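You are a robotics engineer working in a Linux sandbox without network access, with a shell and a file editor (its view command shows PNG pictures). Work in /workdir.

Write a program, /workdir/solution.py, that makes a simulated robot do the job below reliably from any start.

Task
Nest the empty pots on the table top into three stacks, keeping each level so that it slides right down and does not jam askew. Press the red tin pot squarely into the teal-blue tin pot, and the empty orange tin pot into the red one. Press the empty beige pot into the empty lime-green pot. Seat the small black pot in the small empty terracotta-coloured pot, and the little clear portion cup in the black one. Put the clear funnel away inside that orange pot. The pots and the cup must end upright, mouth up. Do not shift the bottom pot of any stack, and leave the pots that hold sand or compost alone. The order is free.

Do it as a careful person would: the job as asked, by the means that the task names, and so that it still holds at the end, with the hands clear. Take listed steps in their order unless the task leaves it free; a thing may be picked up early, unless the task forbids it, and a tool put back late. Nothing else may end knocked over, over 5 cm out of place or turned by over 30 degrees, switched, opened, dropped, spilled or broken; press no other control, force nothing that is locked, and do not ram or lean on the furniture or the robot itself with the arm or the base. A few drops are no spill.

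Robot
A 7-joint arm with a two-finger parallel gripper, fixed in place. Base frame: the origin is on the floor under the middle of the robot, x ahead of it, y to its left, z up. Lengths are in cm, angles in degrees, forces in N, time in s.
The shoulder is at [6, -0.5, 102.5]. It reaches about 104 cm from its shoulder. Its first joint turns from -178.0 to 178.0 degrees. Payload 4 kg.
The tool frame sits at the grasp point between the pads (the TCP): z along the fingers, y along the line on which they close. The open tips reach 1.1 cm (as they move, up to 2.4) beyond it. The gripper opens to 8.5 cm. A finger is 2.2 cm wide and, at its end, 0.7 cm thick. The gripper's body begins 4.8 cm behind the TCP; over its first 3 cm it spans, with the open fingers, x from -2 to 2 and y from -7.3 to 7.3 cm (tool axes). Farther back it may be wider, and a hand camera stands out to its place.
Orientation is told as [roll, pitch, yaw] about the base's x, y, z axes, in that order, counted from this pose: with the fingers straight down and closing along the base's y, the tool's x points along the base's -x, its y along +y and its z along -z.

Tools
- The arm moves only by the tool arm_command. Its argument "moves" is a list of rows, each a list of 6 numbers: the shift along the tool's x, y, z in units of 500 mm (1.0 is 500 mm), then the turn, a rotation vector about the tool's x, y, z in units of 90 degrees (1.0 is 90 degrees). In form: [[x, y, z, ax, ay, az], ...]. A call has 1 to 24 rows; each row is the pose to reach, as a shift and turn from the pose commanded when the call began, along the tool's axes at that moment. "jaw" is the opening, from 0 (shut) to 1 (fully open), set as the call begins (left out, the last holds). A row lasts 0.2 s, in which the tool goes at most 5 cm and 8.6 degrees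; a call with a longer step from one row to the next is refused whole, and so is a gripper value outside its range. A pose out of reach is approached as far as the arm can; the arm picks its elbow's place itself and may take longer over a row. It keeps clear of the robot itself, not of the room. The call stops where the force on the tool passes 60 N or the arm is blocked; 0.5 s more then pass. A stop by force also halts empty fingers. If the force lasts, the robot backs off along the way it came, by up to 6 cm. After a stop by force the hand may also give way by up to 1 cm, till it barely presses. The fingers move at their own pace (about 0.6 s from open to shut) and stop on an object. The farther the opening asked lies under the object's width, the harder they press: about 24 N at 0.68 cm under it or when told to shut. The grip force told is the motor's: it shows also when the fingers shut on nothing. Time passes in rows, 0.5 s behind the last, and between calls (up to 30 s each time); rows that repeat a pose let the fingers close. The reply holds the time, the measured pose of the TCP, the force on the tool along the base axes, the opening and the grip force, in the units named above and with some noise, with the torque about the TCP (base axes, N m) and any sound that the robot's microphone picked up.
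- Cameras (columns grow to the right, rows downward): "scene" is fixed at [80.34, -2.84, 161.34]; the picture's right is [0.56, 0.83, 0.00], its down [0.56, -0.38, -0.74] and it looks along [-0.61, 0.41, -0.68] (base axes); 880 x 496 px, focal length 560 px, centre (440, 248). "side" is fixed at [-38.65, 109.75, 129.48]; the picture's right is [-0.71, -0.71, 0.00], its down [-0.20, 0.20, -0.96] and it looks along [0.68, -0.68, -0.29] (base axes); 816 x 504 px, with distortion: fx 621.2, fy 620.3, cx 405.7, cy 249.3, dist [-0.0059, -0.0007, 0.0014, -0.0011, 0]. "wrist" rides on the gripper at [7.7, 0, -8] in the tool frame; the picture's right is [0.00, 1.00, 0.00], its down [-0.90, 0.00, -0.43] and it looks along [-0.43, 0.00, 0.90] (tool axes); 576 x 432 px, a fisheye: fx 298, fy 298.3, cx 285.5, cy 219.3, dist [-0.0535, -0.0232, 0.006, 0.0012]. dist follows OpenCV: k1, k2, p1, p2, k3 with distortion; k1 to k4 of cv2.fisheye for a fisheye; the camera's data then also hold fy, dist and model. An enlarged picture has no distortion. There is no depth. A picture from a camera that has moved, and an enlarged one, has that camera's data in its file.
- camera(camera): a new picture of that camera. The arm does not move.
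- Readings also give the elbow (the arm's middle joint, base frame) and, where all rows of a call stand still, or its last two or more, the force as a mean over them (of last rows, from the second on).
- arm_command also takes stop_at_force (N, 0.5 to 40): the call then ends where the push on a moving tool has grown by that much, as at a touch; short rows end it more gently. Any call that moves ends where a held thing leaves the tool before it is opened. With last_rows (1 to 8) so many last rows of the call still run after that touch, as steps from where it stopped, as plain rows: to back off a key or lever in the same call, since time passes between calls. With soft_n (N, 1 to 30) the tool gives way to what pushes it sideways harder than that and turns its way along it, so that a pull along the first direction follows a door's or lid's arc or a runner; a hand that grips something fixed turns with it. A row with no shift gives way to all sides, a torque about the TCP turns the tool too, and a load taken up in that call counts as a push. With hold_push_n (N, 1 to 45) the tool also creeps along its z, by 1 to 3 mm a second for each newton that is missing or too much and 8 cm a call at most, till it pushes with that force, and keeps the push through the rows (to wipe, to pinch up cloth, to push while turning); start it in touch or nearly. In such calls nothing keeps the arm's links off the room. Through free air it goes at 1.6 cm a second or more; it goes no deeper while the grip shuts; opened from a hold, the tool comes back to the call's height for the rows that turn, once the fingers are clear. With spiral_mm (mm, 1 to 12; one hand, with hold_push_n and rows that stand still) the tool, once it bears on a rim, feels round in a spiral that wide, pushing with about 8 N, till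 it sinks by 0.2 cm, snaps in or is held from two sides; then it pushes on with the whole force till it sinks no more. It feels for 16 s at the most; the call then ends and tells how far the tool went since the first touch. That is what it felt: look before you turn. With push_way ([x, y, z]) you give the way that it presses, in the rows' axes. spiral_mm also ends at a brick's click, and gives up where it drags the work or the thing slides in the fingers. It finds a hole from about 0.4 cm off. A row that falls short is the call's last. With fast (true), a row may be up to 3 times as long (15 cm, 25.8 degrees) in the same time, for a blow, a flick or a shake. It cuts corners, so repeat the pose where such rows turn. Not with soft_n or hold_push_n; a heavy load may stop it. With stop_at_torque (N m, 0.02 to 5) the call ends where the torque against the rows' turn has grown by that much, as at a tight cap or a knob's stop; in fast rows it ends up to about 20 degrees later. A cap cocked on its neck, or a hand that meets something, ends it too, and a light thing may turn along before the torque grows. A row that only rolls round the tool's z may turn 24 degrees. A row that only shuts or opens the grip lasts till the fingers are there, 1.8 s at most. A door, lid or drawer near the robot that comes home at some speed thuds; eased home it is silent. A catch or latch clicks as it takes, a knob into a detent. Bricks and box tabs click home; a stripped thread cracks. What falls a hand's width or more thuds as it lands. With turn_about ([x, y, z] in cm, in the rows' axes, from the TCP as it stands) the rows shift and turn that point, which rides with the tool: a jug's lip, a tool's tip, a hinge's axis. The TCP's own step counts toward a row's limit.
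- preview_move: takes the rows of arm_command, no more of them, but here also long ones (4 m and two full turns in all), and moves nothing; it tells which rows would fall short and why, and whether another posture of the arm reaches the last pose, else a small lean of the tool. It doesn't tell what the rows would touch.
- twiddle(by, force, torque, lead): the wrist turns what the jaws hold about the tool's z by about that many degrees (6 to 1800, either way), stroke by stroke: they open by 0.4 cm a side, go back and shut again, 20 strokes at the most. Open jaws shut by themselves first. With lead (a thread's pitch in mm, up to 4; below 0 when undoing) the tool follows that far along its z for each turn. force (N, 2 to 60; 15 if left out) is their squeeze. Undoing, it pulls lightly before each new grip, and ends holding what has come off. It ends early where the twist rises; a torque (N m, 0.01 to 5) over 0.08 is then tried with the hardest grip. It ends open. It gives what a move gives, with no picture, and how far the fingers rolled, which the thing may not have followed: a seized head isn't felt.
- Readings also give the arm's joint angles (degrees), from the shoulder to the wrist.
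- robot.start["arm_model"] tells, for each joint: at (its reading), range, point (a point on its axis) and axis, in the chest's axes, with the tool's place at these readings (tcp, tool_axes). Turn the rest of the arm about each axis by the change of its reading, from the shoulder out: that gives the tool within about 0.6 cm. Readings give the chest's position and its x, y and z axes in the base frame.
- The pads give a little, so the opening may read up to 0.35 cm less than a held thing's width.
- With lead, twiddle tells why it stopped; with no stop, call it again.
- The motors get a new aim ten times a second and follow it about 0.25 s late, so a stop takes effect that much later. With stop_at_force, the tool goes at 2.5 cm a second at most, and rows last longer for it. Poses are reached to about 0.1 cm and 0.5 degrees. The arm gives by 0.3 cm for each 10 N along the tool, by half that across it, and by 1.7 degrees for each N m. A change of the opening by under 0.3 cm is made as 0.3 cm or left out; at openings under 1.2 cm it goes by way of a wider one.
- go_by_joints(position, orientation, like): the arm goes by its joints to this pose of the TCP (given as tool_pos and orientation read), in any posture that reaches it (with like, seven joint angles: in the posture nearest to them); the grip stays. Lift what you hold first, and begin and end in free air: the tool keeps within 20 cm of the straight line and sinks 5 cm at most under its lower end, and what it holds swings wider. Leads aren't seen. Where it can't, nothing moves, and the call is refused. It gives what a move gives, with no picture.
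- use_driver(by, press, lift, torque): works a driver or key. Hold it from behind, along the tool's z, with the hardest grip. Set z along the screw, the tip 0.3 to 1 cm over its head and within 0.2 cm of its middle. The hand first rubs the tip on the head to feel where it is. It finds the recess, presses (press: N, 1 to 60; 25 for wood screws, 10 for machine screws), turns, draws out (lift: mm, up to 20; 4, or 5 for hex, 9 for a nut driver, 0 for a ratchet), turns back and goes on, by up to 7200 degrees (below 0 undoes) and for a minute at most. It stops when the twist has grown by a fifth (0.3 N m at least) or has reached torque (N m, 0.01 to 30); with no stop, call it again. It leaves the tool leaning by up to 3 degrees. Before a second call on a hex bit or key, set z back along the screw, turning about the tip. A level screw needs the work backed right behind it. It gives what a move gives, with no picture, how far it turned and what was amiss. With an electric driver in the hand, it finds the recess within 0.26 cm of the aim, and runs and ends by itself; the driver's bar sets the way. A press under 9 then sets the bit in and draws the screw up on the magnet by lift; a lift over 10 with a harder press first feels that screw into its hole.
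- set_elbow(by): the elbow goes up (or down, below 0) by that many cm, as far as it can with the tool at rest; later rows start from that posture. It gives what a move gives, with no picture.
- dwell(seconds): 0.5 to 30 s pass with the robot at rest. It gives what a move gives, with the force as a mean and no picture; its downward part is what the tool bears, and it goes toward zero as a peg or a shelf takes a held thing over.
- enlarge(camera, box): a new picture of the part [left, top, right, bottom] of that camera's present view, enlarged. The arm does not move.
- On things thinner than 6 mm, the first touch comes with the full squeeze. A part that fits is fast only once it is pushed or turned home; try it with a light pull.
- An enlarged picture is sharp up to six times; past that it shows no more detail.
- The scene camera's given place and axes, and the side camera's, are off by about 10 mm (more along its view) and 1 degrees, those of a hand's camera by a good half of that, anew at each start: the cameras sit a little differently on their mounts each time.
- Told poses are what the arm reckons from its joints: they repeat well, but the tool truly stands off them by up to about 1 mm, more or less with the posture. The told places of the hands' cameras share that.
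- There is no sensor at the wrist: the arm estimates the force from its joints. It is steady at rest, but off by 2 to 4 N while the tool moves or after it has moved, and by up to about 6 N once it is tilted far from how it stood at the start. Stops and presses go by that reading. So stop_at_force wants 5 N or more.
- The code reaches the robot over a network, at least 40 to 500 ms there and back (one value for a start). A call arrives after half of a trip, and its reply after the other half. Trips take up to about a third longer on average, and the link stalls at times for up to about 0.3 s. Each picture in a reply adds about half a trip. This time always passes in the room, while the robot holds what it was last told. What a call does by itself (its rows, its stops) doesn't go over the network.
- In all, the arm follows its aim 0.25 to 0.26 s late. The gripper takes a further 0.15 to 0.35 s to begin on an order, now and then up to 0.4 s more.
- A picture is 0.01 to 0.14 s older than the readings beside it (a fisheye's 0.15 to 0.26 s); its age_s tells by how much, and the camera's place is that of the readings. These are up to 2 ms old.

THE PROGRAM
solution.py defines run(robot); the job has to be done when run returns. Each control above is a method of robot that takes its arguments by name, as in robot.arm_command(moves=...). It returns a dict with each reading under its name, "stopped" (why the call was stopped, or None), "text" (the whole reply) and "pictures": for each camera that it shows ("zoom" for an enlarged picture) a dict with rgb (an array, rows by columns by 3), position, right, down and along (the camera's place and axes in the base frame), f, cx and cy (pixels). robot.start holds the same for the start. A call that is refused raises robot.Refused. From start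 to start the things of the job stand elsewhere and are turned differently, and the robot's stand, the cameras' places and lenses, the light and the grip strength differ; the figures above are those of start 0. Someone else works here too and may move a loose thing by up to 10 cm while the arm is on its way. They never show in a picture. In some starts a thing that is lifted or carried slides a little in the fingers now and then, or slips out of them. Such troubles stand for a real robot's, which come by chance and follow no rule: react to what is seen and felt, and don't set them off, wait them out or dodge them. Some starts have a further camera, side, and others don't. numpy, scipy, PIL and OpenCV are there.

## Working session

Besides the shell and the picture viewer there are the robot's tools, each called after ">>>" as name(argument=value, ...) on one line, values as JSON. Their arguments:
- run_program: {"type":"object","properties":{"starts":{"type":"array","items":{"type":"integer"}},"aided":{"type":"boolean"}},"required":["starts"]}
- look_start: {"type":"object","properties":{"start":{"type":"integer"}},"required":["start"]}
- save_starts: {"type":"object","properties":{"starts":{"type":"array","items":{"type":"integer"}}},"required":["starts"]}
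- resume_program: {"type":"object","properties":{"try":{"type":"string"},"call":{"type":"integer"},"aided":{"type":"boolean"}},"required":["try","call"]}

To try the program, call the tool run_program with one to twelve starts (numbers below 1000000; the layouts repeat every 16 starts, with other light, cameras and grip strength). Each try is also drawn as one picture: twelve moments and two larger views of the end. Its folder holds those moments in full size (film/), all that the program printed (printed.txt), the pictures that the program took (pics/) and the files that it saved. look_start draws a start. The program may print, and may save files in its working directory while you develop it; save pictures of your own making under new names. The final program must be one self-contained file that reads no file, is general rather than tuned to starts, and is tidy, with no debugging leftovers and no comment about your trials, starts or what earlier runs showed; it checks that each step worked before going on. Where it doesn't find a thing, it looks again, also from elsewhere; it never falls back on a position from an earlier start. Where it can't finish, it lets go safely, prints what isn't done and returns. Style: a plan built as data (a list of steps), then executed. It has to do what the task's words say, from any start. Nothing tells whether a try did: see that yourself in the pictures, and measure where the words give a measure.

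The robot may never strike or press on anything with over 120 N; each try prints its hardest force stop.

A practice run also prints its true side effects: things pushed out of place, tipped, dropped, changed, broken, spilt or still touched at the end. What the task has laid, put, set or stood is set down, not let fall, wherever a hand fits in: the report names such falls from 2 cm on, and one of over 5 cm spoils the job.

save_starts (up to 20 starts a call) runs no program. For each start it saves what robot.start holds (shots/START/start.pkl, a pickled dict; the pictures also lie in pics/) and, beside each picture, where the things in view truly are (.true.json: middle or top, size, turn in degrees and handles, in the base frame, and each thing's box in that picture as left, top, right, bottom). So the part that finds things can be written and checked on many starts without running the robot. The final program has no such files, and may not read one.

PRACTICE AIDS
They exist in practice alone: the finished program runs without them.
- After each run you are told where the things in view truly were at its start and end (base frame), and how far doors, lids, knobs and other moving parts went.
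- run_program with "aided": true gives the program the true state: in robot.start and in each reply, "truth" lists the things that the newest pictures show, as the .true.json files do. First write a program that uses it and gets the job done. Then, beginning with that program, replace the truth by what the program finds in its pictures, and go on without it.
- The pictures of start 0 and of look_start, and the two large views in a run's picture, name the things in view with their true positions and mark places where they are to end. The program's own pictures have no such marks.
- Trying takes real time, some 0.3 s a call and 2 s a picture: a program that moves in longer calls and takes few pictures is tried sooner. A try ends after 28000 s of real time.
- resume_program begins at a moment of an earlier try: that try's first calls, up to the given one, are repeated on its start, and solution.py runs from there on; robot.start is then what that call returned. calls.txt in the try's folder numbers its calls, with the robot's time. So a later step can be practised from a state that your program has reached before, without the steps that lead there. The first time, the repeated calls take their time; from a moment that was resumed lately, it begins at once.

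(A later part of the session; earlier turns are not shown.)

View /workdir/v/a.png

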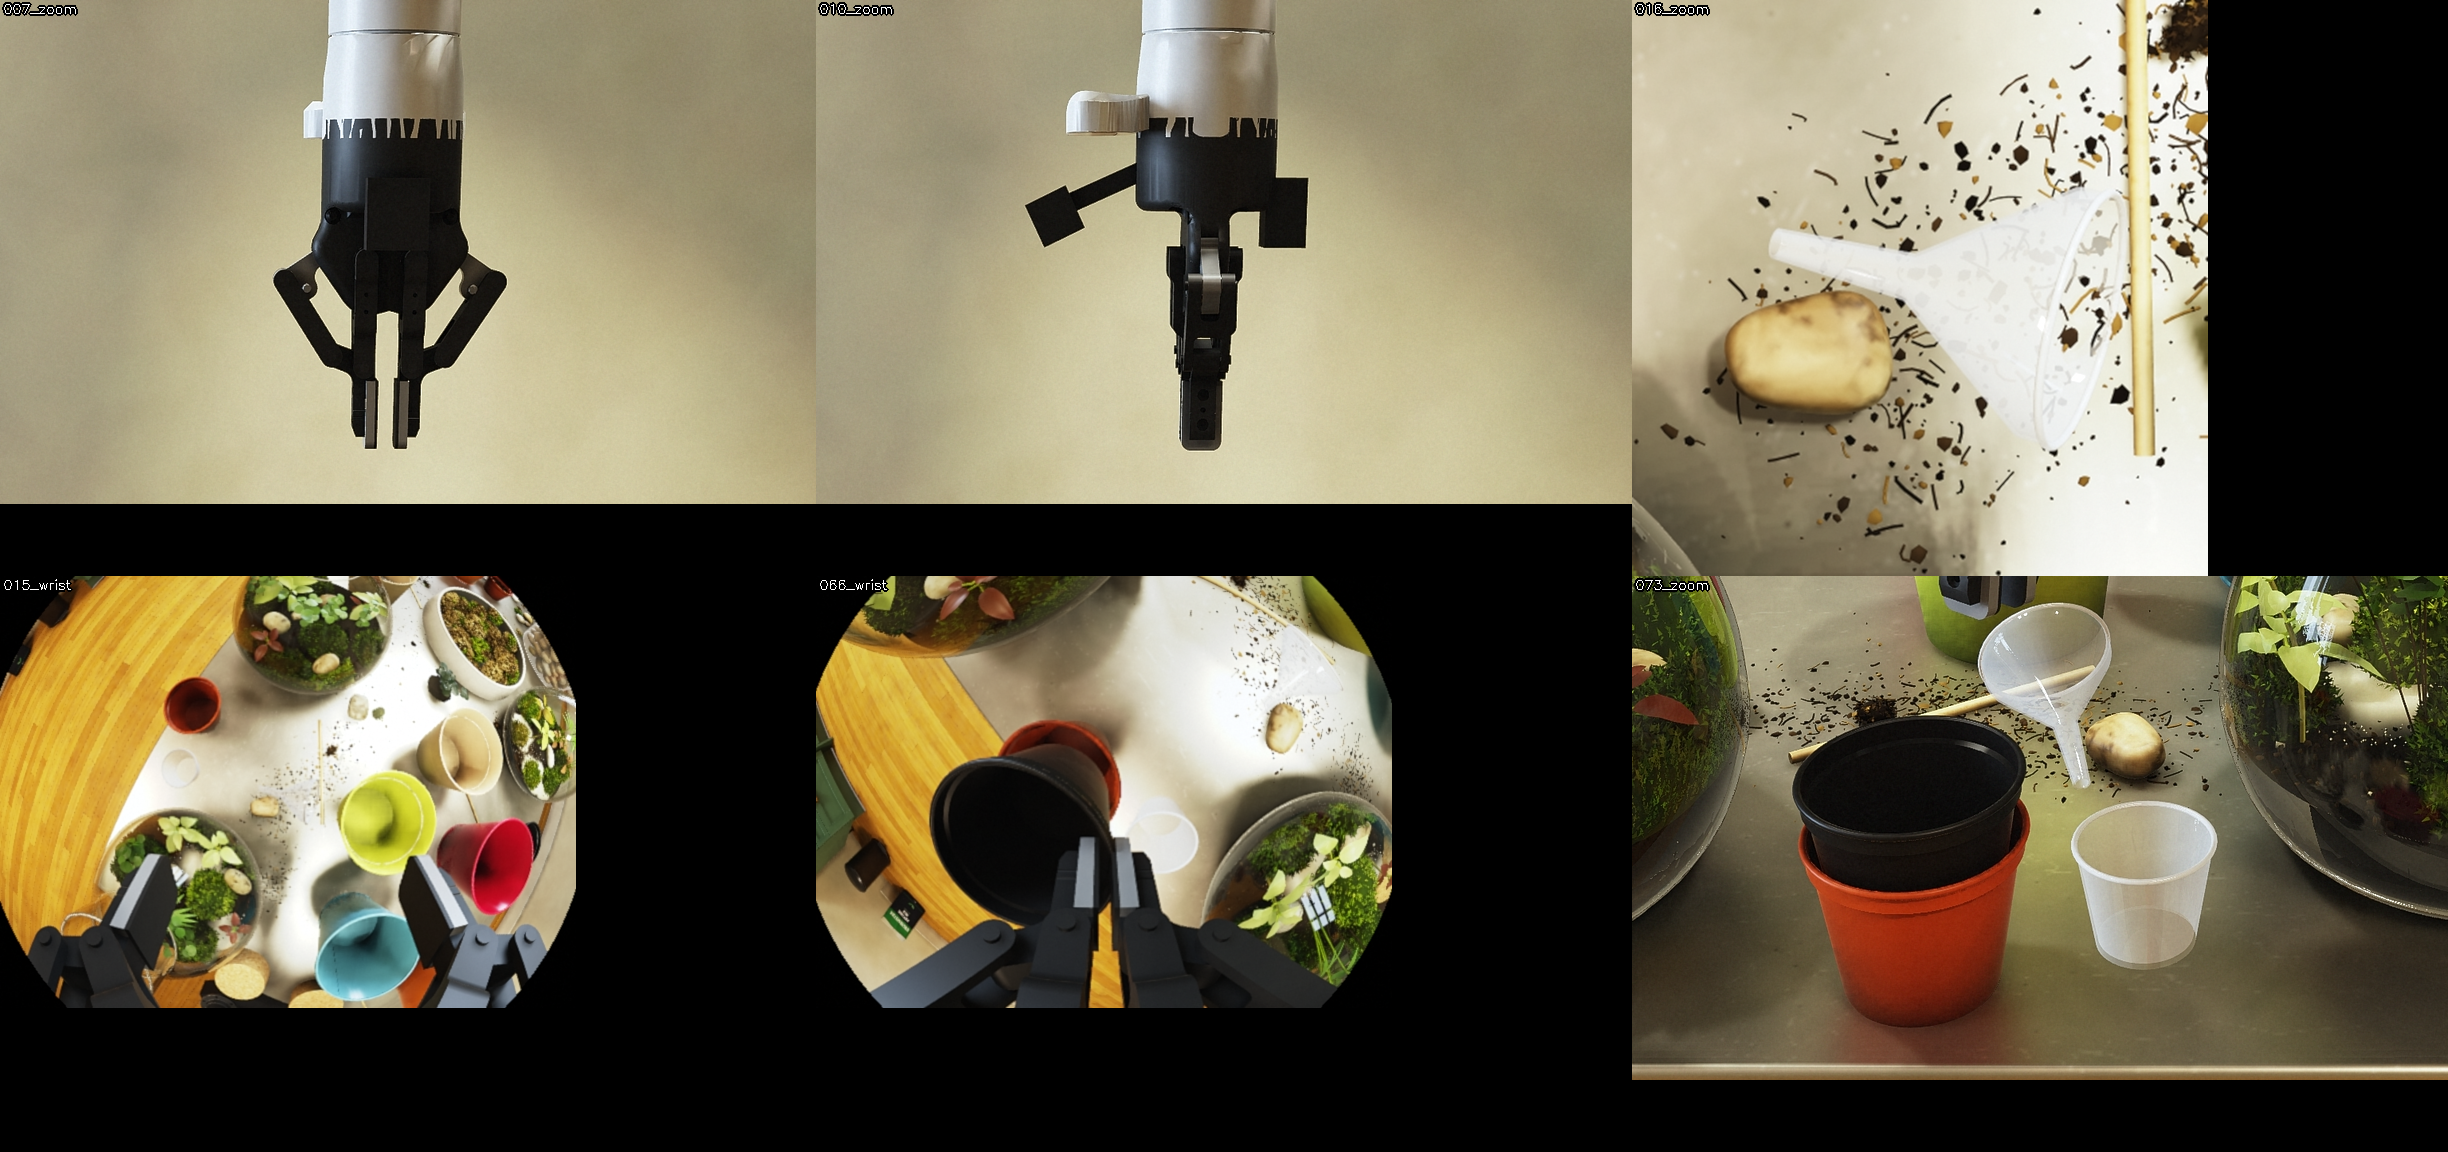

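```bash
cd /workdir; mkdir -p src; cat > src/10_head.py <<'E'
"""Nest the empty pots into three stacks and put the funnel away in the orange one.

The wrist camera is calibrated on the pots' rims and then finds everything.  A pot
is pinched by its wall, measured in the hand, levelled, lowered and pressed home.
The hand fits deep into a pot only when nearly shut, so the funnel is first stood
on its mouth and then lowered in by its spout.

Lengths are in cm, angles in degrees, forces in N; a pose is a 4 x 4 matrix in the
base frame.
"""
import itertools
import math
from dataclasses import dataclass

import cv2
import numpy as np
from scipy.optimize import least_squares
from scipy.spatial.transform import Rotation


@dataclass(frozen=True)
class Shape:
    """An upright, tapered pot."""
    radius: float       # outside of the rim
    rim: float          # width of the rim
    wall: float         # radius of the wall's middle, at the top
    foot: float         # radius at the bottom
    height: float
    taper: float        # lean of the wall


TIN = Shape(6.3, 0.5, 5.95, 4.55, 13.2, 6.8)
SHAPES = {
    "teal": TIN,
    "red": Shape(6.35, 0.5, 6.0, 4.6, 13.4, 6.8),
    "orange": TIN,
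    "lime": Shape(5.8, 0.35, 5.62, 4.35, 11.0, 7.5),
    "beige": Shape(5.75, 0.35, 5.57, 4.3, 10.6, 7.5),
    "terracotta": Shape(3.9, 0.4, 3.55, 2.75, 6.2, 8.0),
    "black": Shape(3.9, 0.4, 3.55, 2.75, 6.2, 8.0),
    "cup": Shape(2.6, 0.25, 2.42, 1.8, 4.2, 9.0),
}
FUNNEL_LENGTH = 8.0
FUNNEL_PROFILE = ((0.0, 3.0), (0.5, 3.0), (4.3, 0.52), (8.0, 0.39))   # (from the mouth, radius)
FUNNEL_REST = 19.0      # lying on its side, it points this far down to the spout
# A glass terrarium as steps of (radius, height).
JAR_PROFILE = ((11.3, 10.0), (10.8, 12.0), (10.1, 14.0), (9.1, 16.0), (7.9, 18.0),
               (6.6, 20.0), (5.3, 22.0), (4.6, 27.2))
CLUTTER_HEIGHT = 6.0    # corks, pebbles and sticks stay under this

UP = np.array([0.0, 0.0, 1.0])
HAND_DOWN = np.diag([-1.0, 1.0, -1.0])
SHOULDER = np.array([6.0, 0.0, 102.5])
UPPER_ARM, FOREARM, WRIST_TO_TCP = 42.08, 31.43, 30.95
FULL_OPENING = 8.5


class StepFailed(Exception):
    """This attempt at a step did not work."""


# ------------------------------------------------------------------ geometry

def sin(angle):
    return np.sin(np.radians(angle))


def cos(angle):
    return np.cos(np.radians(angle))


def unit(v):
    return v / np.maximum(np.linalg.norm(v, axis=-1, keepdims=True), 1e-9)


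def heading(angle):
    """Level unit vector(s) at this azimuth."""
    return np.stack([cos(angle), sin(angle), np.zeros(np.shape(angle))], -1)


def azimuth(v):
    return math.degrees(math.atan2(v[1], v[0]))


def angle_between(a, b):
    return np.degrees(np.arccos(np.clip((unit(a) * unit(b)).sum(-1), -1, 1)))


def level_distance(a, b):
    return math.hypot(a[0] - b[0], a[1] - b[1])


def rotation(axis, angle):
    return Rotation.from_rotvec(unit(np.asarray(axis, float)) * math.radians(angle)).as_matrix()


def rotation_onto(a, b):
    """The smallest rotation that takes direction a to direction b."""
    return rotation(np.cross(a, b), angle_between(a, b))


def make_pose(position, axes=np.eye(3)):
    pose = np.eye(4)
    pose[:3, :3], pose[:3, 3] = axes, position
    return pose


def tool_axes(y, z):
    return np.stack([np.cross(y, z), y, z], 1)


def moved(pose, shift):
    return make_pose(pose[:3, 3] + shift, pose[:3, :3])


def backed_off(pose, distance):
    return moved(pose, -distance * pose[:3, 2])


def turned(pose, turn, pivot):
    return make_pose(pivot + turn @ (pose[:3, 3] - pivot), turn @ pose[:3, :3])


def transform(pose, points):
    return points @ pose[:3, :3].T + pose[:3, 3]


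def pose_gap(a, b):
    """Distance and angle between two poses."""
    turn = Rotation.from_matrix(a[:3, :3].T @ b[:3, :3]).magnitude()
    return np.linalg.norm(a[:3, 3] - b[:3, 3]), math.degrees(turn)


def twist(a, b):
    """The part of the turn from pose a to pose b that is about the vertical."""
    _, _, z, w = Rotation.from_matrix(b[:3, :3] @ a[:3, :3].T).as_quat()
    return (2 * math.degrees(math.atan2(z, w)) + 180) % 360 - 180


def interpolate(a, b, step, turn, spin=None):
    """Poses from a (left out) to b; spin is the whole turn about the vertical."""
    spin = twist(a, b) if spin is None else spin
    rest = Rotation.from_matrix((rotation(UP, spin) @ a[:3, :3]).T @ b[:3, :3]).as_rotvec()
    shift = b[:3, 3] - a[:3, 3]
    angle = abs(spin) + math.degrees(np.linalg.norm(rest))
    count = max(1, math.ceil(np.linalg.norm(shift) / step), math.ceil(angle / turn))
    t = np.arange(1, count + 1)[:, None] / count
    poses = np.tile(np.eye(4), (count, 1, 1))
    poses[:, :3, 3] = a[:3, 3] + t * shift
    poses[:, :3, :3] = (Rotation.from_rotvec(t * UP * math.radians(spin)).as_matrix()
                        @ a[:3, :3] @ Rotation.from_rotvec(t * rest).as_matrix())
    return poses


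E
cat > src/20_arm.py <<'E'
# ------------------------------------------------------- the arm and its room

def link_angle(opening):
    return math.degrees(math.asin((opening / 2 - 0.57) / 5.75))


def tip_reach(opening):
    """How far the finger tips stand out beyond the TCP."""
    return 1.1 + 5.75 * (cos(link_angle(opening)) - cos(40))


def hand_spheres(opening):
    """The hand and wrist as spheres (x, y, z, radius) in the tool frame."""
    half, tip, crank = opening / 2, tip_reach(opening), 33.2 - link_angle(opening)
    low = np.array([half + 2.55, tip - 5.1])
    high = np.array([3.06 + 3.17 * cos(crank), -8.35 + 3.17 * sin(crank)])
    spheres = [(0, 0, -7, 2.6), (8.2, 0, -10.2, 2.1), (-4.1, 0, -10.4, 2.6), (0, 0, -13.5, 4.1),
               (0, 0, -17, 4.2), (0, 0, -21, 4.5), (0, 0, -25, 4.8), (0, 0, -WRIST_TO_TCP, 5.6)]
    for side in (-1, 1):
        spheres += [(x, side * (half + 0.6), tip - back, 0.75)
                    for x in (-0.45, 0.45) for back in (0.7, 2.0, 3.4)]
        spheres += [(0, side * y, z, 1.3) for y, z in (low, (low + high) / 2, high)]
        spheres += [(0, side * 2.3, -9, 2.4), (5.5, side * 2.5, -15.8, 2.4)]
    return np.array(spheres, float)


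def posture(poses):
    """Wrist and elbow (held high) for each pose, and the room (cm) left to the joints' limits."""
    x, z = poses[:, :3, 0], poses[:, :3, 2]
    wrist = poses[:, :3, 3] - WRIST_TO_TCP * z
    span = np.linalg.norm(wrist - SHOULDER, axis=1, keepdims=True)
    out = (wrist - SHOULDER) / span
    along = np.minimum((UPPER_ARM ** 2 - FOREARM ** 2 + span ** 2) / (2 * span), UPPER_ARM)
    above = unit(UP - out * out[:, 2:])
    elbow = SHOULDER + along * out + np.sqrt(UPPER_ARM ** 2 - along ** 2) * above
    forearm = unit(wrist - elbow)
    side = unit(np.cross(out, above))
    bend_axis = unit(np.cross(z, forearm))
    joint5 = angle_between(bend_axis, side)
    joint6 = angle_between(forearm, z)
    joint7 = angle_between(x, np.cross(bend_axis, z))
    room = np.min([73.0 - span[:, 0], span[:, 0] - 27, (135 - joint5) / 4, (115 - joint6) / 2,
                   (joint6 - 15) / 4, (165 - joint7) / 4], axis=0)
    return wrist, elbow, room


class Room:
    """Upright cylinders (x, y, radius, top) on a floor, and a hand that moves among them."""

    def __init__(self, cylinders, floor, opening, load=None):
        self.cylinders = np.array(cylinders, float).reshape(-1, 4)
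        self.floor = floor
        self.loaded = load is not None
        self.spheres = hand_spheres(opening)
        if self.loaded:
            self.spheres = np.vstack([self.spheres, load])

    def margins(self, poses):
        """For each pose: its distance from all obstacles and its room to the joints' limits."""
        poses = np.asarray(poses).reshape(-1, 4, 4)
        wrist, elbow, reach = posture(poses)
        hand = self.spheres[:, :3] @ poses[:, :3, :3].transpose(0, 2, 1) + poses[:, None, :3, 3]
        forearm = wrist[:, None] + np.linspace(0.15, 1, 7)[:, None] * (elbow - wrist)[:, None]
        centres = np.concatenate([hand, forearm], 1)
        radii = np.concatenate([self.spheres[:, 3], np.full(7, 4.8)])
        gap = centres[..., 2] - self.floor
        for x, y, radius, top in self.cylinders:
            beside = np.hypot(centres[..., 0] - x, centres[..., 1] - y) - radius
            over = centres[..., 2] - top
            gap = np.minimum(gap, np.hypot(np.maximum(beside, 0), np.maximum(over, 0))
                             + np.minimum(np.maximum(beside, over), 0))
        return (gap - radii).min(1), reach

    def comfort(self, *poses):
        """A score for working at these poses; below zero they are out of the question."""
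        gap, reach = (m.min() for m in self.margins(poses))
        if gap < 0.2 or reach < 0:
            return min(gap - 0.2, reach)
        return 2 * math.sqrt(min(gap, 4.0)) + math.sqrt(min(reach, 3.0))

    def _leg(self, a, b, least):
        """Cost and poses of the straight way from a to b, turning the way the wrist allows."""
        short = twist(a, b)
        for spin in (short, short - math.copysign(360, short)):
            poses = interpolate(a, b, 2.0, 6.0, spin)
            if posture(poses)[2].min() < least[1]:
                continue
            gap, reach = self.margins(poses)
            if gap.min() >= least[0]:
                tight = 1.5 * np.maximum(4 - gap, 0) ** 2 + np.maximum(2 - reach, 0) ** 2
                return (1 + tight).sum(), (b, spin)
        return math.inf, None

    def _waypoints(self, pose):
        """Poses above this one, drawn in, set aside or (with an empty hand) leaning outward."""
        out = heading(azimuth(pose[:3, 3] - SHOULDER))
        side = np.cross(UP, out)
        shifts = ((0, 0), (5, 0), (12, 0), (4, 9), (4, -9))
        for rise, (pull, aside), lean in itertools.product(
                (0, 4, 8, 13, 18, 24), shifts, (0,) if self.loaded else (0, 15, 30)):
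            yield moved(turned(pose, rotation(side, -lean), pose[:3, 3]),
                        rise * UP - pull * out + aside * side)

    def route(self, start, goal):
        """A list of (pose, spin) that leads clear of everything to the goal, or None."""
        gap, reach = self.margins([start, goal])
        least = (min(0.5, gap[0] - 0.1, max(gap[1] - 0.1, 0.1)), min(0.0, reach[0] - 0.1))
        cost, leg = self._leg(start, goal, least)
        best = (cost, [leg])
        if cost < 1.3 * len(interpolate(start, goal, 2.0, 6.0)) + 2:
            return best[1]
        firsts = [(*self._leg(start, via, least), via) for via in self._waypoints(start)]
        lasts = [(*self._leg(via, goal, least), via) for via in self._waypoints(goal)]
        pairs = [(a[0] + b[0] + np.linalg.norm(a[2][:3, 3] - b[2][:3, 3]) / 2, a, b)
                 for a in firsts if a[1] for b in lasts if b[1]]
        pairs.sort(key=lambda pair: pair[0])
        for tried, (bound, first, last) in enumerate(pairs):
            if bound >= best[0] or (tried > 400 and best[0] < math.inf):
                break
            cost, leg = self._leg(first[2], last[2], least)
            if first[0] + cost + last[0] < best[0]:
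                best = (first[0] + cost + last[0], [first[1], leg, last[1]])
        return best[1] if best[0] < math.inf else None


class Arm:
    """Moves of the tool to poses in the base frame."""

    def __init__(self, robot):
        self.robot = robot
        self.reading = robot.start

    @property
    def pose(self):
        axes = Rotation.from_euler("xyz", self.reading["orientation"], degrees=True).as_matrix()
        return make_pose(self.reading["tool_pos"], axes @ HAND_DOWN)

    @property
    def opening(self):
        return self.reading["gripper_width"]

    def send(self, poses, **options):
        """One call through these poses; tells whether it was stopped on the way."""
        steps = np.linalg.inv(self.pose) @ np.asarray(poses)
        turns = Rotation.from_matrix(steps[:, :3, :3]).as_rotvec() / (math.pi / 2)
        rows = np.hstack([steps[:, :3, 3] / 50, turns])
        self.reading = self.robot.arm_command(moves=rows.tolist(), **options)
        return bool(self.reading["stopped"])

    def rest(self, seconds=0.5):
        self.reading = self.robot.dwell(seconds=seconds)

    def follow(self, legs, step=3.0, turn=6.0):
        """Go through free air along legs of (pose, spin) and come to rest at their end."""
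        poses = [self.pose]
        for goal, spin in legs:
            poses += list(interpolate(poses[-1], goal, step, turn, spin))
        done = 1
        while done < len(poses):
            chunk = poses[done:done + 22]
            done += len(chunk)
            self._arrive(chunk, step, turn)
        if pose_gap(self.pose, poses[-1])[0] > 0.12:
            self._arrive([poses[-1]], step, turn)

    def _arrive(self, poses, step, turn):
        goal = poses[-1]
        for _ in range(3):
            if self.send(list(poses) + [poses[-1]]):
                raise StepFailed("the move was stopped: " + self.reading["stopped"])
            distance, angle = pose_gap(self.pose, goal)
            if distance < 0.6 and angle < 1.5:
                return
            self.rest()
            distance, angle = pose_gap(self.pose, goal)
            if distance > 6 or angle > 20:
                break
            poses = interpolate(self.pose, goal, step, turn)
        raise StepFailed("the arm fell short of its aim")

    def go(self, goal, step=1.5):
        self.follow([(goal, None)], step, 4.0)

    def travel(self, goal, room):
        """Go to the goal by a route that keeps clear of everything in the room."""
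        legs = room.route(self.pose, goal)
        if legs is None:
            raise StepFailed("there is no clear way")
        self.follow(legs, *((2.0, 5.0) if room.loaded else (3.5, 7.0)))
        self.raise_elbow()

    def raise_elbow(self):
        sag = posture(self.pose[None])[1][0, 2] - self.reading["elbow"][2]
        if sag > 2.5:
            self.reading = self.robot.set_elbow(by=float(sag))

    def feel(self, goal, force=6.0, step=0.3):
        """Go slowly toward the goal; tells whether the tool met something first."""
        poses = interpolate(self.pose, goal, step, 2.0)
        return any(self.send(poses[i:i + 24], stop_at_force=force) for i in range(0, len(poses), 24))

    def press_down(self, force):
        way = self.pose[:3, :3].T @ -UP
        self.send([self.pose] * 10, hold_push_n=force, push_way=way.tolist())

    def set_jaw(self, opening):
        self.send([self.pose] * 4, jaw=float(np.clip(opening / FULL_OPENING, 0, 1)))


def rim_pinch(shape, depth, side, flip, lean):
    """The tool's pose, in the frame of the mouth's middle, for pinching a pot's wall."""
    out = heading(side)
    down = -(UP * cos(shape.taper) + out * sin(shape.taper))
    normal = out * cos(shape.taper) - UP * sin(shape.taper)
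    axes = tool_axes(flip * normal, down) @ rotation((0, 1, 0), lean)
    tips = out * shape.wall + down * (depth - 0.8 * abs(sin(lean)))
    return make_pose(tips - tip_reach(0.5) * axes[:, 2], axes)


def solid_spheres(profile):
    """Small spheres on the circles (height, radius) of a round body."""
    ring = heading(np.arange(0, 360, 30))
    points = np.vstack([ring * max(radius - 0.3, 0) + UP * height for height, radius in profile])
    return np.hstack([points, np.full((len(points), 1), 0.4)])


def placed(pose, spheres):
    return np.hstack([transform(pose, spheres[:, :3]), spheres[:, 3:]])


def pot_spheres(shape):
    return solid_spheres(((-0.3, shape.radius), (-shape.height / 2, (shape.radius + shape.foot) / 2),
                          (0.3 - shape.height, shape.foot)))


E
cat > /tmp/t.py <<'E'
exec(open('src/10_head.py').read()+open('src/20_arm.py').read())
for pos,ori,j in (([20.13, 58.47, 118.45],[0.1, 25.5, -103.4],[59, 25, -31, 58, 17, 75, -10]),([12.45, 71.98, 100.24],[-8.4, 0.2, -171.6],[84, 67, -1, 2, -1, 104, -76]),([35.97, 33.87, 125.18],[1.5, 0.0, -39.6],[44.3, 24.0, -9.3, 37.5, 4.3, 117.2, 89.7]),([36.05, 10.75, 117.38],[0,0,0],[160]),([43.1, 56.9, 108.13],[-7.3, -0.1, 145.3],[]),([28.02, 50.5, 102.98],[-8.8, -0.1, 145.0],[])):
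    T=make_pose(pos,Rotation.from_euler('xyz',ori,degrees=True).as_matrix()@HAND_DOWN); w,e,r=posture(T[None]); print(np.linalg.norm(w-SHOULDER).round(2),e.round(1),r.round(2),angle_between(w-e,T[:3,2]).round(1),j)
E
python3 /tmp/t.py
```

```text
64.18 [[  9.7  15.3 141.5]] [8.82] [73.4] [59, 25, -31, 58, 17, 75, -10]
73.54 [[ 10.   38.6 118.7]] [-0.54] [104.5] [84, 67, -1, 2, -1, 104, -76]
69.63 [[ 17.2  12.6 141.1]] [-1.05] [117.1] [44.3, 24.0, -9.3, 37.5, 4.3, 117.2, 89.7]
55.85 [[  6.7   0.2 144.6]] [1.17] [96.9] [160]
73.59 [[ 26.   30.7 123.3]] [-0.59] [112.3] []
59.25 [[ 13.5  18.1 139.7]] [13.75] [70.1] []
```

```bash
cd /workdir; cat > dev/logging.py <<'E'
import pickle,time,traceback
_L=open('log.txt','w')
def log(*a): print(*[np.round(x,2).tolist() if isinstance(x,(np.ndarray,float)) else x for x in a],file=_L,flush=True)
def show(arm,tag):
    l=arm.reading
    log(tag,'t',l['time'],l['tool_pos'],l['orientation'],'F',l['contact_force'],'w',l['gripper_width'],l['finger_force'],'j',[round(x) for x in l['joint angles']])
E
mv dev/logging.py dev/devlog.py
cat > dev/e4.py <<'E'
CAM=make_pose((7.7,0,-8),np.array([[0,1,0],[-0.902,0,-0.431],[-0.431,0,0.902]]).T/np.array([1,math.hypot(.902,.431),math.hypot(.902,.431)]))
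def view_pose(eye,target,spin):
    along=unit(target-eye); right=unit(np.cross(-heading(spin),along))
    return make_pose(eye,np.stack([right,np.cross(along,right),along],1))@np.linalg.inv(CAM)
KIND={'teal':'tin','red':'tin','orange':'tin','lime':'fibre','beige':'fibre','terracotta':'spare','black':'spare','cup':'portion','funnel':'funnel'}
class Job:
    def __init__(s,robot):
        s.robot=robot; s.arm=Arm(robot); s.shots=[]; s.seen={}
    def shot(s,tag,cam='wrist',box=None):
        r=s.robot.enlarge(camera=cam,box=box) if box else s.robot.camera(camera=cam)
        p=r['pictures']['zoom' if box else cam]
        s.shots.append(dict(tag=tag,cam=cam,zoom=bool(box),pose=s.arm.pose,opening=s.arm.opening,truth=r['truth'],pic={k:(cv2.imencode('.png',v)[1] if k=='rgb' else v) for k,v in p.items()}))
        s.truth=r['truth']; return p
    def zoom(s,tag,pic,P,half):
        q=(np.array(P)-pic['position']); q=np.array([q@pic['right'],q@pic['down'],q@pic['along']])
        r=np.hypot(q[0],q[1]); t=math.atan2(r,q[2]); k=pic['dist']; uv=q[:2]/r*t*(1+k[0]*t*t+k[1]*t**4)
        uv=uv*pic['f']+[pic['cx'],pic['cy']]; h=half*pic['f']/np.linalg.norm(q); H,W=pic['rgb'].shape[:2]
        if 30<uv[0]<W-30 and 30<uv[1]<H-100: s.shot(tag,'wrist',[int(max(0,uv[0]-h)),int(max(0,uv[1]-h)),int(min(W,uv[0]+h)),int(min(H,uv[1]+h))])
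    def true(s,name,guess=None,truth=None):
        guess=s.at[name] if guess is None else guess
        c=[t for t in (truth or s.arm.reading['truth']) if t['name'].startswith(KIND[name])]
        if not c: return None
        h=SHAPES[name].height/2 if name in SHAPES else 0
        return min(c,key=lambda t:np.linalg.norm(np.array(t['centre'])+UP*h-guess))
    def tell(s,tag,*names,guess=None):
        out=[]
        for i,n in enumerate(names):
            t=s.true(n,guess if i==0 else None)
            if t: out.append(f"{n} {t['centre']} y{t['yaw']} t{t['tilt']} {t['foot_top_z']}")
        l=s.arm.reading
        log(f"  {tag:6s} t={l['time']} z={l['tool_pos'][2]} F={l['contact_force']} w={l['gripper_width']}/{l['finger_force']}",*out)
    def update(s,*names):
        s.arm.rest()
        for n in names:
            t=s.true(n)
            if t is None: log('   not seen',n); continue
            new=np.array(t['centre'])+UP*(SHAPES[n].height/2 if n in SHAPES else 0)
            if np.linalg.norm(new-s.at[n])>1: log('   MOVED',n,s.at[n],new,t['tilt'])
            s.at[n]=new
    def room(s,opening,load=None,skip=(),floor=85):
        cyl=[(*s.at[n][:2],SHAPES[n].radius,s.at[n][2]) for n in SHAPES if n not in skip]
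        cyl+=[(x,y,r,85+h) for x,y in s.jars for r,h in JAR_PROFILE]
        return Room(cyl,floor,opening,load)
    def survey(s):
        T=s.robot.start['truth']; by=lambda h:[np.array(t['centre']) for t in T if t['size'][2]==h and 'pot' in t['name']]
        lime=by(11.0)[0]; red=by(13.4)[0]; tins=sorted(by(13.2),key=lambda c:np.linalg.norm(c-lime)); small=sorted(by(6.2),key=lambda c:np.linalg.norm(c-red))
        s.rot=azimuth(red-lime)-azimuth(np.array([47.5-31.8,45.4-55.9])); s.rot=round(s.rot/45)*45
        X=lambda x,y,z:rotation(UP,s.rot)@np.array([x-31.8,y-55.9,0])+[lime[0],lime[1],z]
        s.at=dict(teal=tins[0],orange=tins[1],red=red,lime=lime,beige=by(10.6)[0],black=small[0],terracotta=small[1],cup=X(7.8,68.6,87.1))
        s.at={n:c+UP*SHAPES[n].height/2 for n,c in s.at.items()}; s.at['funnel']=X(20.9,61.8,86.6)
        s.jars=[X(*p,0)[:2] for p in ((4.3,52.5),(29.5,82),(71,60))]
        c=(lime+red+tins[0])/3; az=azimuth(c-SHOULDER); P=lambda r,a,z:SHOULDER*[1,1,0]+r*heading(az+a)+UP*z
        room=Room([],113.5,8.5); rng=np.random.default_rng(int(abs(c[0])*10))
        for i,(re,ae,rt,at,spin) in enumerate(((42,-22,42,-22,0),(62,-18,62,-18,-60),(40,-5,55,-5,-110),(62,5,62,5,60),(42,18,62,18,100),(64,26,64,26,0))):
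            for k in (1,.8,.6,.4,.2,0):
                T=view_pose(P(re,ae,130),P(rt,at,88),az+ae+spin*k)
                if room.comfort(T)>0: break
            s.arm.travel(T,room); s.arm.rest(); show(s.arm,f'view{i} k={k}'); pic=s.shot(f'survey{i}')
            if i>=3: s.zoom(f'tile{i}',pic,(s.at['funnel']+s.at['cup'])/2+rng.normal(0,2,3)*[1,1,0],16)
        s.shot('scene','scene')
    def nest(s,inner,outer,depth,gap,force):
        arm=s.arm; sh=SHAPES[inner]; log('== nest',inner,outer); t0=time.time(); jaw=2.6 if sh.radius>5 else 2.0
        seat=s.at[outer]+UP*gap; over=s.at[outer]+UP*(sh.height+1.5); best=[]
        for flip,lean in itertools.product((1,-1),(0,-12,12)):
            picks=[];puts=[]
            for side in range(0,360,15):
                G=rim_pinch(sh,depth,side,flip,lean); P=moved(G,s.at[inner])
                picks.append((s.room(jaw,skip=[inner]).comfort(P,backed_off(P,depth+3),moved(P,UP*7)),side))
                puts.append((s.room(1.6,skip=[inner,outer,'teal' if outer=='red' else 'terracotta' if outer=='black' else '']).comfort(moved(G,seat),moved(G,over)),side))
            for (a,s1),(b,s2) in itertools.product(picks,puts):
                if a>0 and b>0: best.append((a+b-abs(lean)/20-abs((s1-s2+180)%360-180)/200,s1,s2,flip,lean,a,b))
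        best.sort(reverse=True); log('  choice',np.array(best[0]),len(best),time.time()-t0)
        _,s1,s2,flip,lean,_,_=best[0]; G=rim_pinch(sh,depth,s1,flip,lean)
        arm.set_jaw(jaw)
        for _ in range(3):
            P=moved(G,s.at[inner]); old=s.at[inner]
            arm.travel(backed_off(P,depth+3),s.room(jaw,floor=91 if inner!='cup' else 89)); s.shot('hover_'+inner); s.update(inner,outer)
            if np.linalg.norm(old-s.at[inner])<1: break
        P=moved(G,s.at[inner]); show(arm,'  hover')
        arm.go(P); s.shot('straddle_'+inner); arm.set_jaw(0); s.tell('shut',inner)
        held=lambda:transform(arm.pose@np.linalg.inv(G),np.zeros(3))
        arm.go(moved(P,UP*2),0.5); s.tell('lift2',inner,guess=held()); arm.go(moved(P,UP*7)); s.tell('lift7',inner,guess=held()); s.shot('held_'+inner)
        load=placed(np.linalg.inv(G),pot_spheres(sh)); G2=rim_pinch(sh,depth,s2,flip,lean); t0=time.time()
        arm.travel(moved(G2,over),s.room(.5,load,skip=[inner],floor=91)); s.shot('over_'+inner); s.update(outer); show(arm,'  over'); s.tell('over',inner,outer,guess=held())
        t=s.true(inner,held()); err=np.array(t['centre'])+UP*sh.height/2-held()
        if np.linalg.norm(err)>3: log('LOST',err); s.shot('lost','scene'); raise StepFailed('lost')
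        seat=s.at[outer]+UP*gap-err*[1,1,0]
        arm.go(moved(G2,seat+UP*(sh.height+1.5-gap)))
        hit=arm.feel(moved(G2,seat+UP*2),6,0.5); s.tell('in%d'%hit,inner,outer,guess=held()); s.shot('in_'+inner)
        if inner=='cup':
            off=-heading(s2)*0.75; arm.go(moved(arm.pose,off)); seat=seat+off; s.tell('off',inner,outer,guess=held())
            for h in (1.4,1.1,.8,.5,.2):
                hit=arm.feel(moved(G2,seat+UP*h),5,0.15); s.tell(f'h{h} {hit}',inner,outer,'terracotta',guess=held())
                if hit: break
        else:
            hit=arm.feel(moved(G2,seat-UP*1),6,0.15); s.tell('dn%d'%hit,inner,outer,guess=held())
        if force: arm.press_down(force); s.tell('press',inner,outer,guess=held())
        s.at[inner]=held(); s.shot('seated_'+inner)
        arm.set_jaw(1.6 if inner!='cup' else .9); s.tell('open',inner,outer); arm.go(backed_off(arm.pose,depth+3)); s.tell('left',inner,outer); s.shot('left_'+inner); s.update(inner)
    def funnel(s):
        arm=s.arm; log('== funnel'); s.shot('scene','scene')
        s_dir=heading(151+s.rot); axis=s_dir*cos(19)-UP*sin(19); mouth=s.at['funnel']-4*axis
        F=make_pose(mouth,tool_axes(np.cross(UP,s_dir),axis)); tau=20
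        z=-(UP*cos(tau)+s_dir*sin(tau)); y=np.cross(z,s_dir); y=unit(y)
        P=make_pose(mouth+axis*0.45+z*(0.7-tip_reach(6)),tool_axes(y,z)); room=s.room(7.6); log('  margins',*room.margins([P,backed_off(P,7)]))
        arm.set_jaw(7.6); arm.travel(backed_off(P,7),s.room(7.6,floor=91)); pic=s.shot('hover_funnel'); s.update('funnel'); show(arm,'  hover')
        arm.go(P); s.shot('straddle_funnel'); s.tell('at','funnel'); arm.set_jaw(5.6); s.tell('shut','funnel'); show(arm,'  grip')
        H=np.linalg.inv(P)@F; held=lambda:transform(arm.pose@H,np.array([0,0,4.]))
        arm.go(moved(P,UP*8)); s.tell('lift','funnel',guess=held()); s.shot('held_funnel')
        load=placed(H,solid_spheres(FUNNEL_PROFILE)); best=[]
        for spot in s.spots:
            for a in range(0,360,15):
                d=heading(a); F2=make_pose(spot*[1,1,0]+UP*(85+3*sin(33)+0.05),tool_axes(np.cross(UP,d),UP*cos(33)+d*sin(33))); Q=F2@np.linalg.inv(H)
                best.append((s.room(7.6,floor=80).comfort(Q,moved(Q,UP*8),backed_off(Q,7)),a,Q,spot))
        best.sort(key=lambda b:-b[0]); _,a,Q,spot=best[0]; log('  stand',best[0][0],a,spot,[round(b[0],1) for b in best[:12]],angle_between(Q[:3,2],-UP),s.room(7.6).margins([Q])[0])
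        arm.travel(moved(Q,UP*9),s.room(6,load,floor=91)); s.shot('over_funnel'); s.shot('scene','scene'); arm.rest(); s.tell('over','funnel',guess=held()); show(arm,'  over')
        arm.go(moved(Q,UP*1)); hit=arm.feel(Q,5,.15); s.tell('dn%d'%hit,'funnel',guess=held()); s.at['funnel']=held()
        arm.set_jaw(7.6); arm.rest(1); s.tell('open','funnel'); s.shot('stood_funnel'); arm.go(backed_off(arm.pose,7)); s.tell('left','funnel'); s.shot('left_funnel'); s.update('funnel')
        s.shot('scene','scene'); tipp=s.at['funnel']+UP*4; best=[]; pot=s.at['orange']
        for a in range(0,360,15):
            G=make_pose(-UP*1.6+UP*tip_reach(.9),tool_axes(heading(a),-UP))
            best.append((s.room(3).comfort(moved(G,tipp),moved(G,tipp+UP*8))+s.room(1,skip=['orange','red','teal']).comfort(moved(G,pot+UP*10),moved(G,pot-UP*5)),a,G))
        best.sort(key=lambda b:-b[0]); _,a,G=best[0]; log('  spout',best[0][0],a)
        arm.set_jaw(3); arm.travel(moved(G,tipp+UP*5),s.room(3,floor=93.5)); s.shot('hover_spout'); arm.go(moved(G,tipp)); s.shot('straddle_spout'); arm.set_jaw(0); s.tell('shut','funnel')
        H=np.linalg.inv(moved(G,tipp))@make_pose(tipp-UP*8); arm.go(moved(G,tipp+UP*8)); s.tell('lift','funnel',guess=held()); s.shot('held_spout')
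        arm.travel(moved(G,pot+UP*10),s.room(1,placed(H,solid_spheres(FUNNEL_PROFILE)),floor=91)); s.shot('over_spout'); arm.rest(); s.tell('over','funnel','orange',guess=held())
        hit=arm.feel(moved(G,pot-UP*5.5),5,.3); s.tell('dn%d'%hit,'funnel','orange',guess=held()); s.at['funnel']=held(); s.shot('in_spout')
        arm.set_jaw(1.6); s.tell('open','funnel','orange'); arm.go(moved(G,pot+UP*6)); s.shot('left_spout'); arm.rest(); s.tell('left','funnel','orange','teal')
def run(robot):
    j=Job(robot)
    try:
        j.survey(); j.spots=[j.at[n].copy() for n in ('red','orange','beige','black')]
        j.nest('red','teal',2.4,3.95,18); j.nest('orange','red',2.0,2.9,18); j.nest('beige','lime',1.5,2.15,18); j.nest('black','terracotta',1.3,2.4,10); j.nest('cup','black',1.0,-1.7,0)
        j.funnel()
    except Exception: log(traceback.format_exc())
    pickle.dump(j.shots,open('shots.pkl','wb'))
E
cat src/10_head.py src/20_arm.py dev/devlog.py dev/e4.py > solution.py
```

```text
(no output)
```

>>> run_program(starts=[0], aided=true)

```text
start 0: the program ran to its end; ended at 156 s after 90 calls; force stops 0; side effects: none; picture: runs/005_start0/film.png
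truly, at the start (base frame, cm): tin plant pot middle [47.5, 45.4, 91.7], turned -25.0 degrees; tin plant pot middle [26.2, 40.3, 91.6], turned 135.0 degrees; tin plant pot middle [37.5, 22.7, 91.6], turned 44.0 degrees; fibre plant pot middle [46.4, 61.7, 90.3], turned 135.0 degrees; fibre plant pot middle [31.8, 55.9, 90.5], turned 135.0 degrees; spare nursery pot middle [61.5, 43.1, 88.1], turned 135.0 degrees; spare nursery pot middle [11.6, 76.2, 88.1], turned -43.0 degrees; portion cup middle [7.8, 68.6, 87.1], turned 135.0 degrees; funnel middle [20.9, 61.8, 86.6], turned 100.0 degrees; planting stick middle [25.3, 26.2, 85.2], turned 99.0 degrees; cork stopper middle [17.8, 26.2, 87.2], turned -175.0 degrees
truly, at the end (base frame, cm): tin plant pot middle [26.3, 40.5, 95.4], turned -21.0 degrees; tin plant pot middle [26.3, 40.5, 91.6], turned 135.0 degrees; tin plant pot middle [26.3, 40.5, 98.2], turned 47.0 degrees; fibre plant pot middle [45.3, 57.4, 90.3], turned 139.0 degrees; fibre plant pot middle [31.8, 55.9, 90.5], turned 135.0 degrees; spare nursery pot middle [61.5, 43.1, 88.1], turned 135.0 degrees; spare nursery pot middle [11.6, 76.2, 88.1], turned -43.0 degrees; portion cup middle [7.8, 68.6, 87.1], turned 135.0 degrees; funnel middle [20.9, 61.8, 86.6], turned 100.0 degrees; planting stick middle [52.2, 49.8, 85.2], turned 105.0 degrees; stray moss clump middle [37.6, 70.5, 85.6], turned -156.0 degrees; creeping fig plant middle [51.1, 72.8, 87.6], turned 135.0 degrees; pebble middle [34.5, 71.8, 86.0], turned -116.0 degrees; moss scrap middle [28.9, 66.4, 85.4], turned -156.0 degrees; planting stick middle [26.8, 63.8, 85.2], turned 78.0 degrees; moss scrap middle [62.3, 65.4, 85.5], turned -157.0 degrees
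```

```bash
cd /workdir; d=$(ls -d runs/* | tail -1); cut -c1-230 $d/log.txt
```

```text
view0 k=1 t 9.2 [37.03, 22.75, 119.45] [0.1, 25.7, -143.7] F [1.7, -1.6, 1.7] w 8.53 0.0 j [5, -9, -24, 92, -7, 71, 7]
view1 k=1 t 15.1 [50.05, 41.24, 119.48] [-0.1, 25.8, 160.2] F [1.8, -0.8, -1.1] w 8.53 0.0 j [50, 40, -20, 28, 40, 107, -71]
view2 k=1 t 20.4 [29.97, 37.73, 120.38] [-19.5, 17.9, 117.2] F [2.3, -1.7, -0.9] w 8.53 0.1 j [63, 17, -18, 64, 32, 100, -135]
view3 k=1 t 29.8 [35.78, 52.4, 119.41] [0.0, 25.7, -56.8] F [1.1, 0.4, -0.6] w 8.53 0.1 j [37, 44, -51, 27, 13, 103, 55]
view4 k=1 t 38.9 [20.53, 44.9, 120.71] [26.7, 19.2, 5.9] F [1.7, -0.2, -1.2] w 8.53 0.1 j [24, 17, -40, 70, -19, 84, 119]
view5 k=1 t 45.3 [12.04, 60.23, 119.46] [-0.1, 25.3, -95.7] F [1.7, -1.8, -0.9] w 8.53 0.0 j [74, 24, -19, 55, 10, 77, -6]
== nest red teal
  choice [11.46, 300.0, 300.0, 1.0, 0.0, 5.73, 5.73] 1476 0.21
  hover t 54.4 [50.81, 39.62, 103.77] [-6.9, 0.1, -150.2] F [1.0, -0.9, -0.4] w 2.6 0.0 j [36, 41, -5, 48, -3, 89, -10]
  shut   t=58.4 z=98.41 F=[0.9, -1.0, 0.7] w=0.36/20.3 red [47.1, 45.4, 91.7] y-22.0 t0 [85.0, 98.5]
  lift2  t=60.4 z=100.47 F=[1.5, -0.3, -3.6] w=0.36/19.7 red [47.2, 45.3, 93.7] y-22.0 t1 [86.8, 100.6]
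  lift7  t=62.2 z=105.35 F=[1.1, -0.6, -1.1] w=0.36/20.1 red [47.2, 45.3, 98.6] y-22.0 t1 [91.7, 105.5]
  over t 70.3 [29.29, 35.12, 113.14] [-6.9, 0.1, -149.8] F [1.6, 0.2, 0.2] w 0.36 20.7 j [45, 13, -9, 77, -4, 88, -23]
  over   t=70.3 z=113.14 F=[1.6, 0.2, 0.2] w=0.36/20.7 red [26.0, 40.2, 106.4] y-22.0 t1 [99.5, 113.2] teal [26.2, 40.3, 91.6] y135.0 t0 [85.0, 98.2]
  in0    t=77.4 z=104.13 F=[1.3, -0.9, 0.9] w=0.27/19.6 red [26.2, 40.5, 96.7] y-22.0 t1 [90.0, 103.5] teal [26.2, 40.3, 91.6] y135.0 t0 [85.0, 98.2]
  dn1    t=81.2 z=102.8 F=[2.5, -0.7, -0.3] w=0.27/19.2 red [26.2, 40.5, 95.5] y-22.0 t0 [88.7, 102.3] teal [26.3, 40.5, 91.6] y135.0 t0 [85.0, 98.2]
  press  t=84.0 z=102.64 F=[2.1, -3.7, 17.2] w=0.27/18.7 red [26.3, 40.5, 95.4] y-22.0 t1 [88.6, 102.2] teal [26.3, 40.5, 91.6] y135.0 t0 [85.0, 98.2]
  open   t=86.8 z=102.65 F=[2.2, -0.3, -0.3] w=1.6/0.1 red [26.3, 40.5, 95.4] y-21.0 t0 [88.6, 102.2] teal [26.3, 40.5, 91.6] y135.0 t0 [85.0, 98.2]
  left   t=91.0 z=108.01 F=[1.7, -0.5, -1.8] w=1.6/0.1 red [26.3, 40.5, 95.4] y-21.0 t0 [88.6, 102.2] teal [26.3, 40.5, 91.6] y135.0 t0 [85.0, 98.2]
== nest orange red
  choice [11.46, 345.0, 345.0, 1.0, 0.0, 5.73, 5.73] 1987 0.36
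  hover t 99.1 [43.89, 20.99, 103.52] [-7.2, 0.0, -105.2] F [1.9, 1.0, -0.7] w 2.6 0.0 j [21, 22, -7, 82, -2, 82, 48]
  shut   t=103.3 z=98.61 F=[2.4, 0.5, 0.3] w=0.4/21.0 orange [37.3, 22.5, 91.7] y47.0 t1 [85.0, 98.4]
  lift2  t=105.5 z=100.56 F=[2.4, -1.2, -2.6] w=0.4/20.9 orange [37.4, 22.5, 93.6] y47.0 t1 [86.8, 100.4]
  lift7  t=108.4 z=105.56 F=[1.7, -1.3, -2.0] w=0.4/20.6 orange [37.5, 22.5, 98.6] y47.0 t1 [91.7, 105.4]
  over t 115.8 [32.06, 39.02, 117.21] [-6.7, 0.0, -104.9] F [1.2, 0.1, -2.0] w 0.4 21.2 j [44, 26, -15, 52, 0, 106, 17]
  over   t=115.8 z=117.21 F=[1.2, 0.1, -2.0] w=0.4/21.2 orange [26.2, 40.4, 110.2] y47.0 t2 [103.3, 117.0] red [26.3, 40.5, 95.4] y-21.0 t0 [88.6, 102.2]
  in0    t=121.7 z=107.44 F=[0.9, -0.2, -1.4] w=0.4/20.3 orange [26.3, 40.5, 100.4] y46.0 t1 [93.6, 107.2] red [26.3, 40.5, 95.4] y-21.0 t0 [88.6, 102.2]
  dn1    t=126.8 z=105.21 F=[2.9, 0.2, -1.0] w=0.4/20.9 orange [26.3, 40.5, 98.3] y46.0 t1 [91.6, 105.0] red [26.3, 40.5, 95.4] y-21.0 t0 [88.7, 102.2]
  press  t=129.5 z=104.97 F=[5.0, 0.5, 14.9] w=0.44/21.5 orange [26.3, 40.5, 98.2] y47.0 t1 [91.4, 104.9] red [26.3, 40.5, 95.4] y-21.0 t1 [88.6, 102.1]
  open   t=132.8 z=105.0 F=[2.0, 0.0, -0.4] w=1.6/0.0 orange [26.3, 40.5, 98.2] y47.0 t1 [91.5, 104.9] red [26.3, 40.5, 95.4] y-21.0 t0 [88.6, 102.1]
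  left   t=136.9 z=109.9 F=[3.0, -0.6, -1.1] w=1.6/0.0 orange [26.3, 40.5, 98.2] y47.0 t1 [91.5, 104.9] red [26.3, 40.5, 95.4] y-21.0 t0 [88.6, 102.1]
== nest beige lime
  choice [10.64, 255.0, 210.0, -1.0, -12.0, 5.73, 5.73] 215 0.21
  hover t 148.7 [43.49, 56.01, 100.98] [7.6, -12.0, -16.8] F [1.0, -1.8, -0.4] w 2.6 0.1 j [53, 48, -22, 44, 28, 82, 95]
  shut   t=152.8 z=96.69 F=[2.0, -1.8, 1.5] w=0.4/20.2 beige [46.2, 61.8, 90.3] y138.0 t0 [85.0, 95.6]
  lift2  t=154.6 z=98.56 F=[1.8, 0.3, -1.4] w=0.4/20.0 beige [46.2, 61.6, 92.0] y137.0 t2 [86.5, 97.6]
Traceback (most recent call last):
  File "solution.py", line 528, in run
    j.nest('red','teal',2.4,3.95,18); j.nest('orange','red',2.0,2.9,18); j.nest('beige','lime',1.5,2.15,18); j.nest('black','terracotta',1.3,2.4,10); j.nest('cup','black',1.0,-1.7,0)
                                                                         ~~~~~~^^^^^^^^^^^^^^^^^^^^^^^^^^^^
  File "solution.py", line 477, in nest
    arm.go(moved(P,UP*2),0.5); s.tell('lift2',inner,guess=held()); arm.go(moved(P,UP*7)); s.tell('lift7',inner,guess=held()); s.shot('held_'+inner)
                                                                   ~~~~~~^^^^^^^^^^^^^^^
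  File "solution.py", line 336, in go
    self.follow([(goal, None)], step, 4.0)
    ~~~~~~~~~~~^^^^^^^^^^^^^^^^^^^^^^^^^^^
  File "solution.py", line 316, in follow
    self._arrive(chunk, step, turn)
    ~~~~~~~~~~~~^^^^^^^^^^^^^^^^^^^
  File "solution.py", line 324, in _arrive
    raise StepFailed("the move was stopped: " + self.reading["stopped"])
<run_path>.StepFailed: the move was stopped: stopped in row 5: the held thing left the tool; the commanded pose is now the measured one
```

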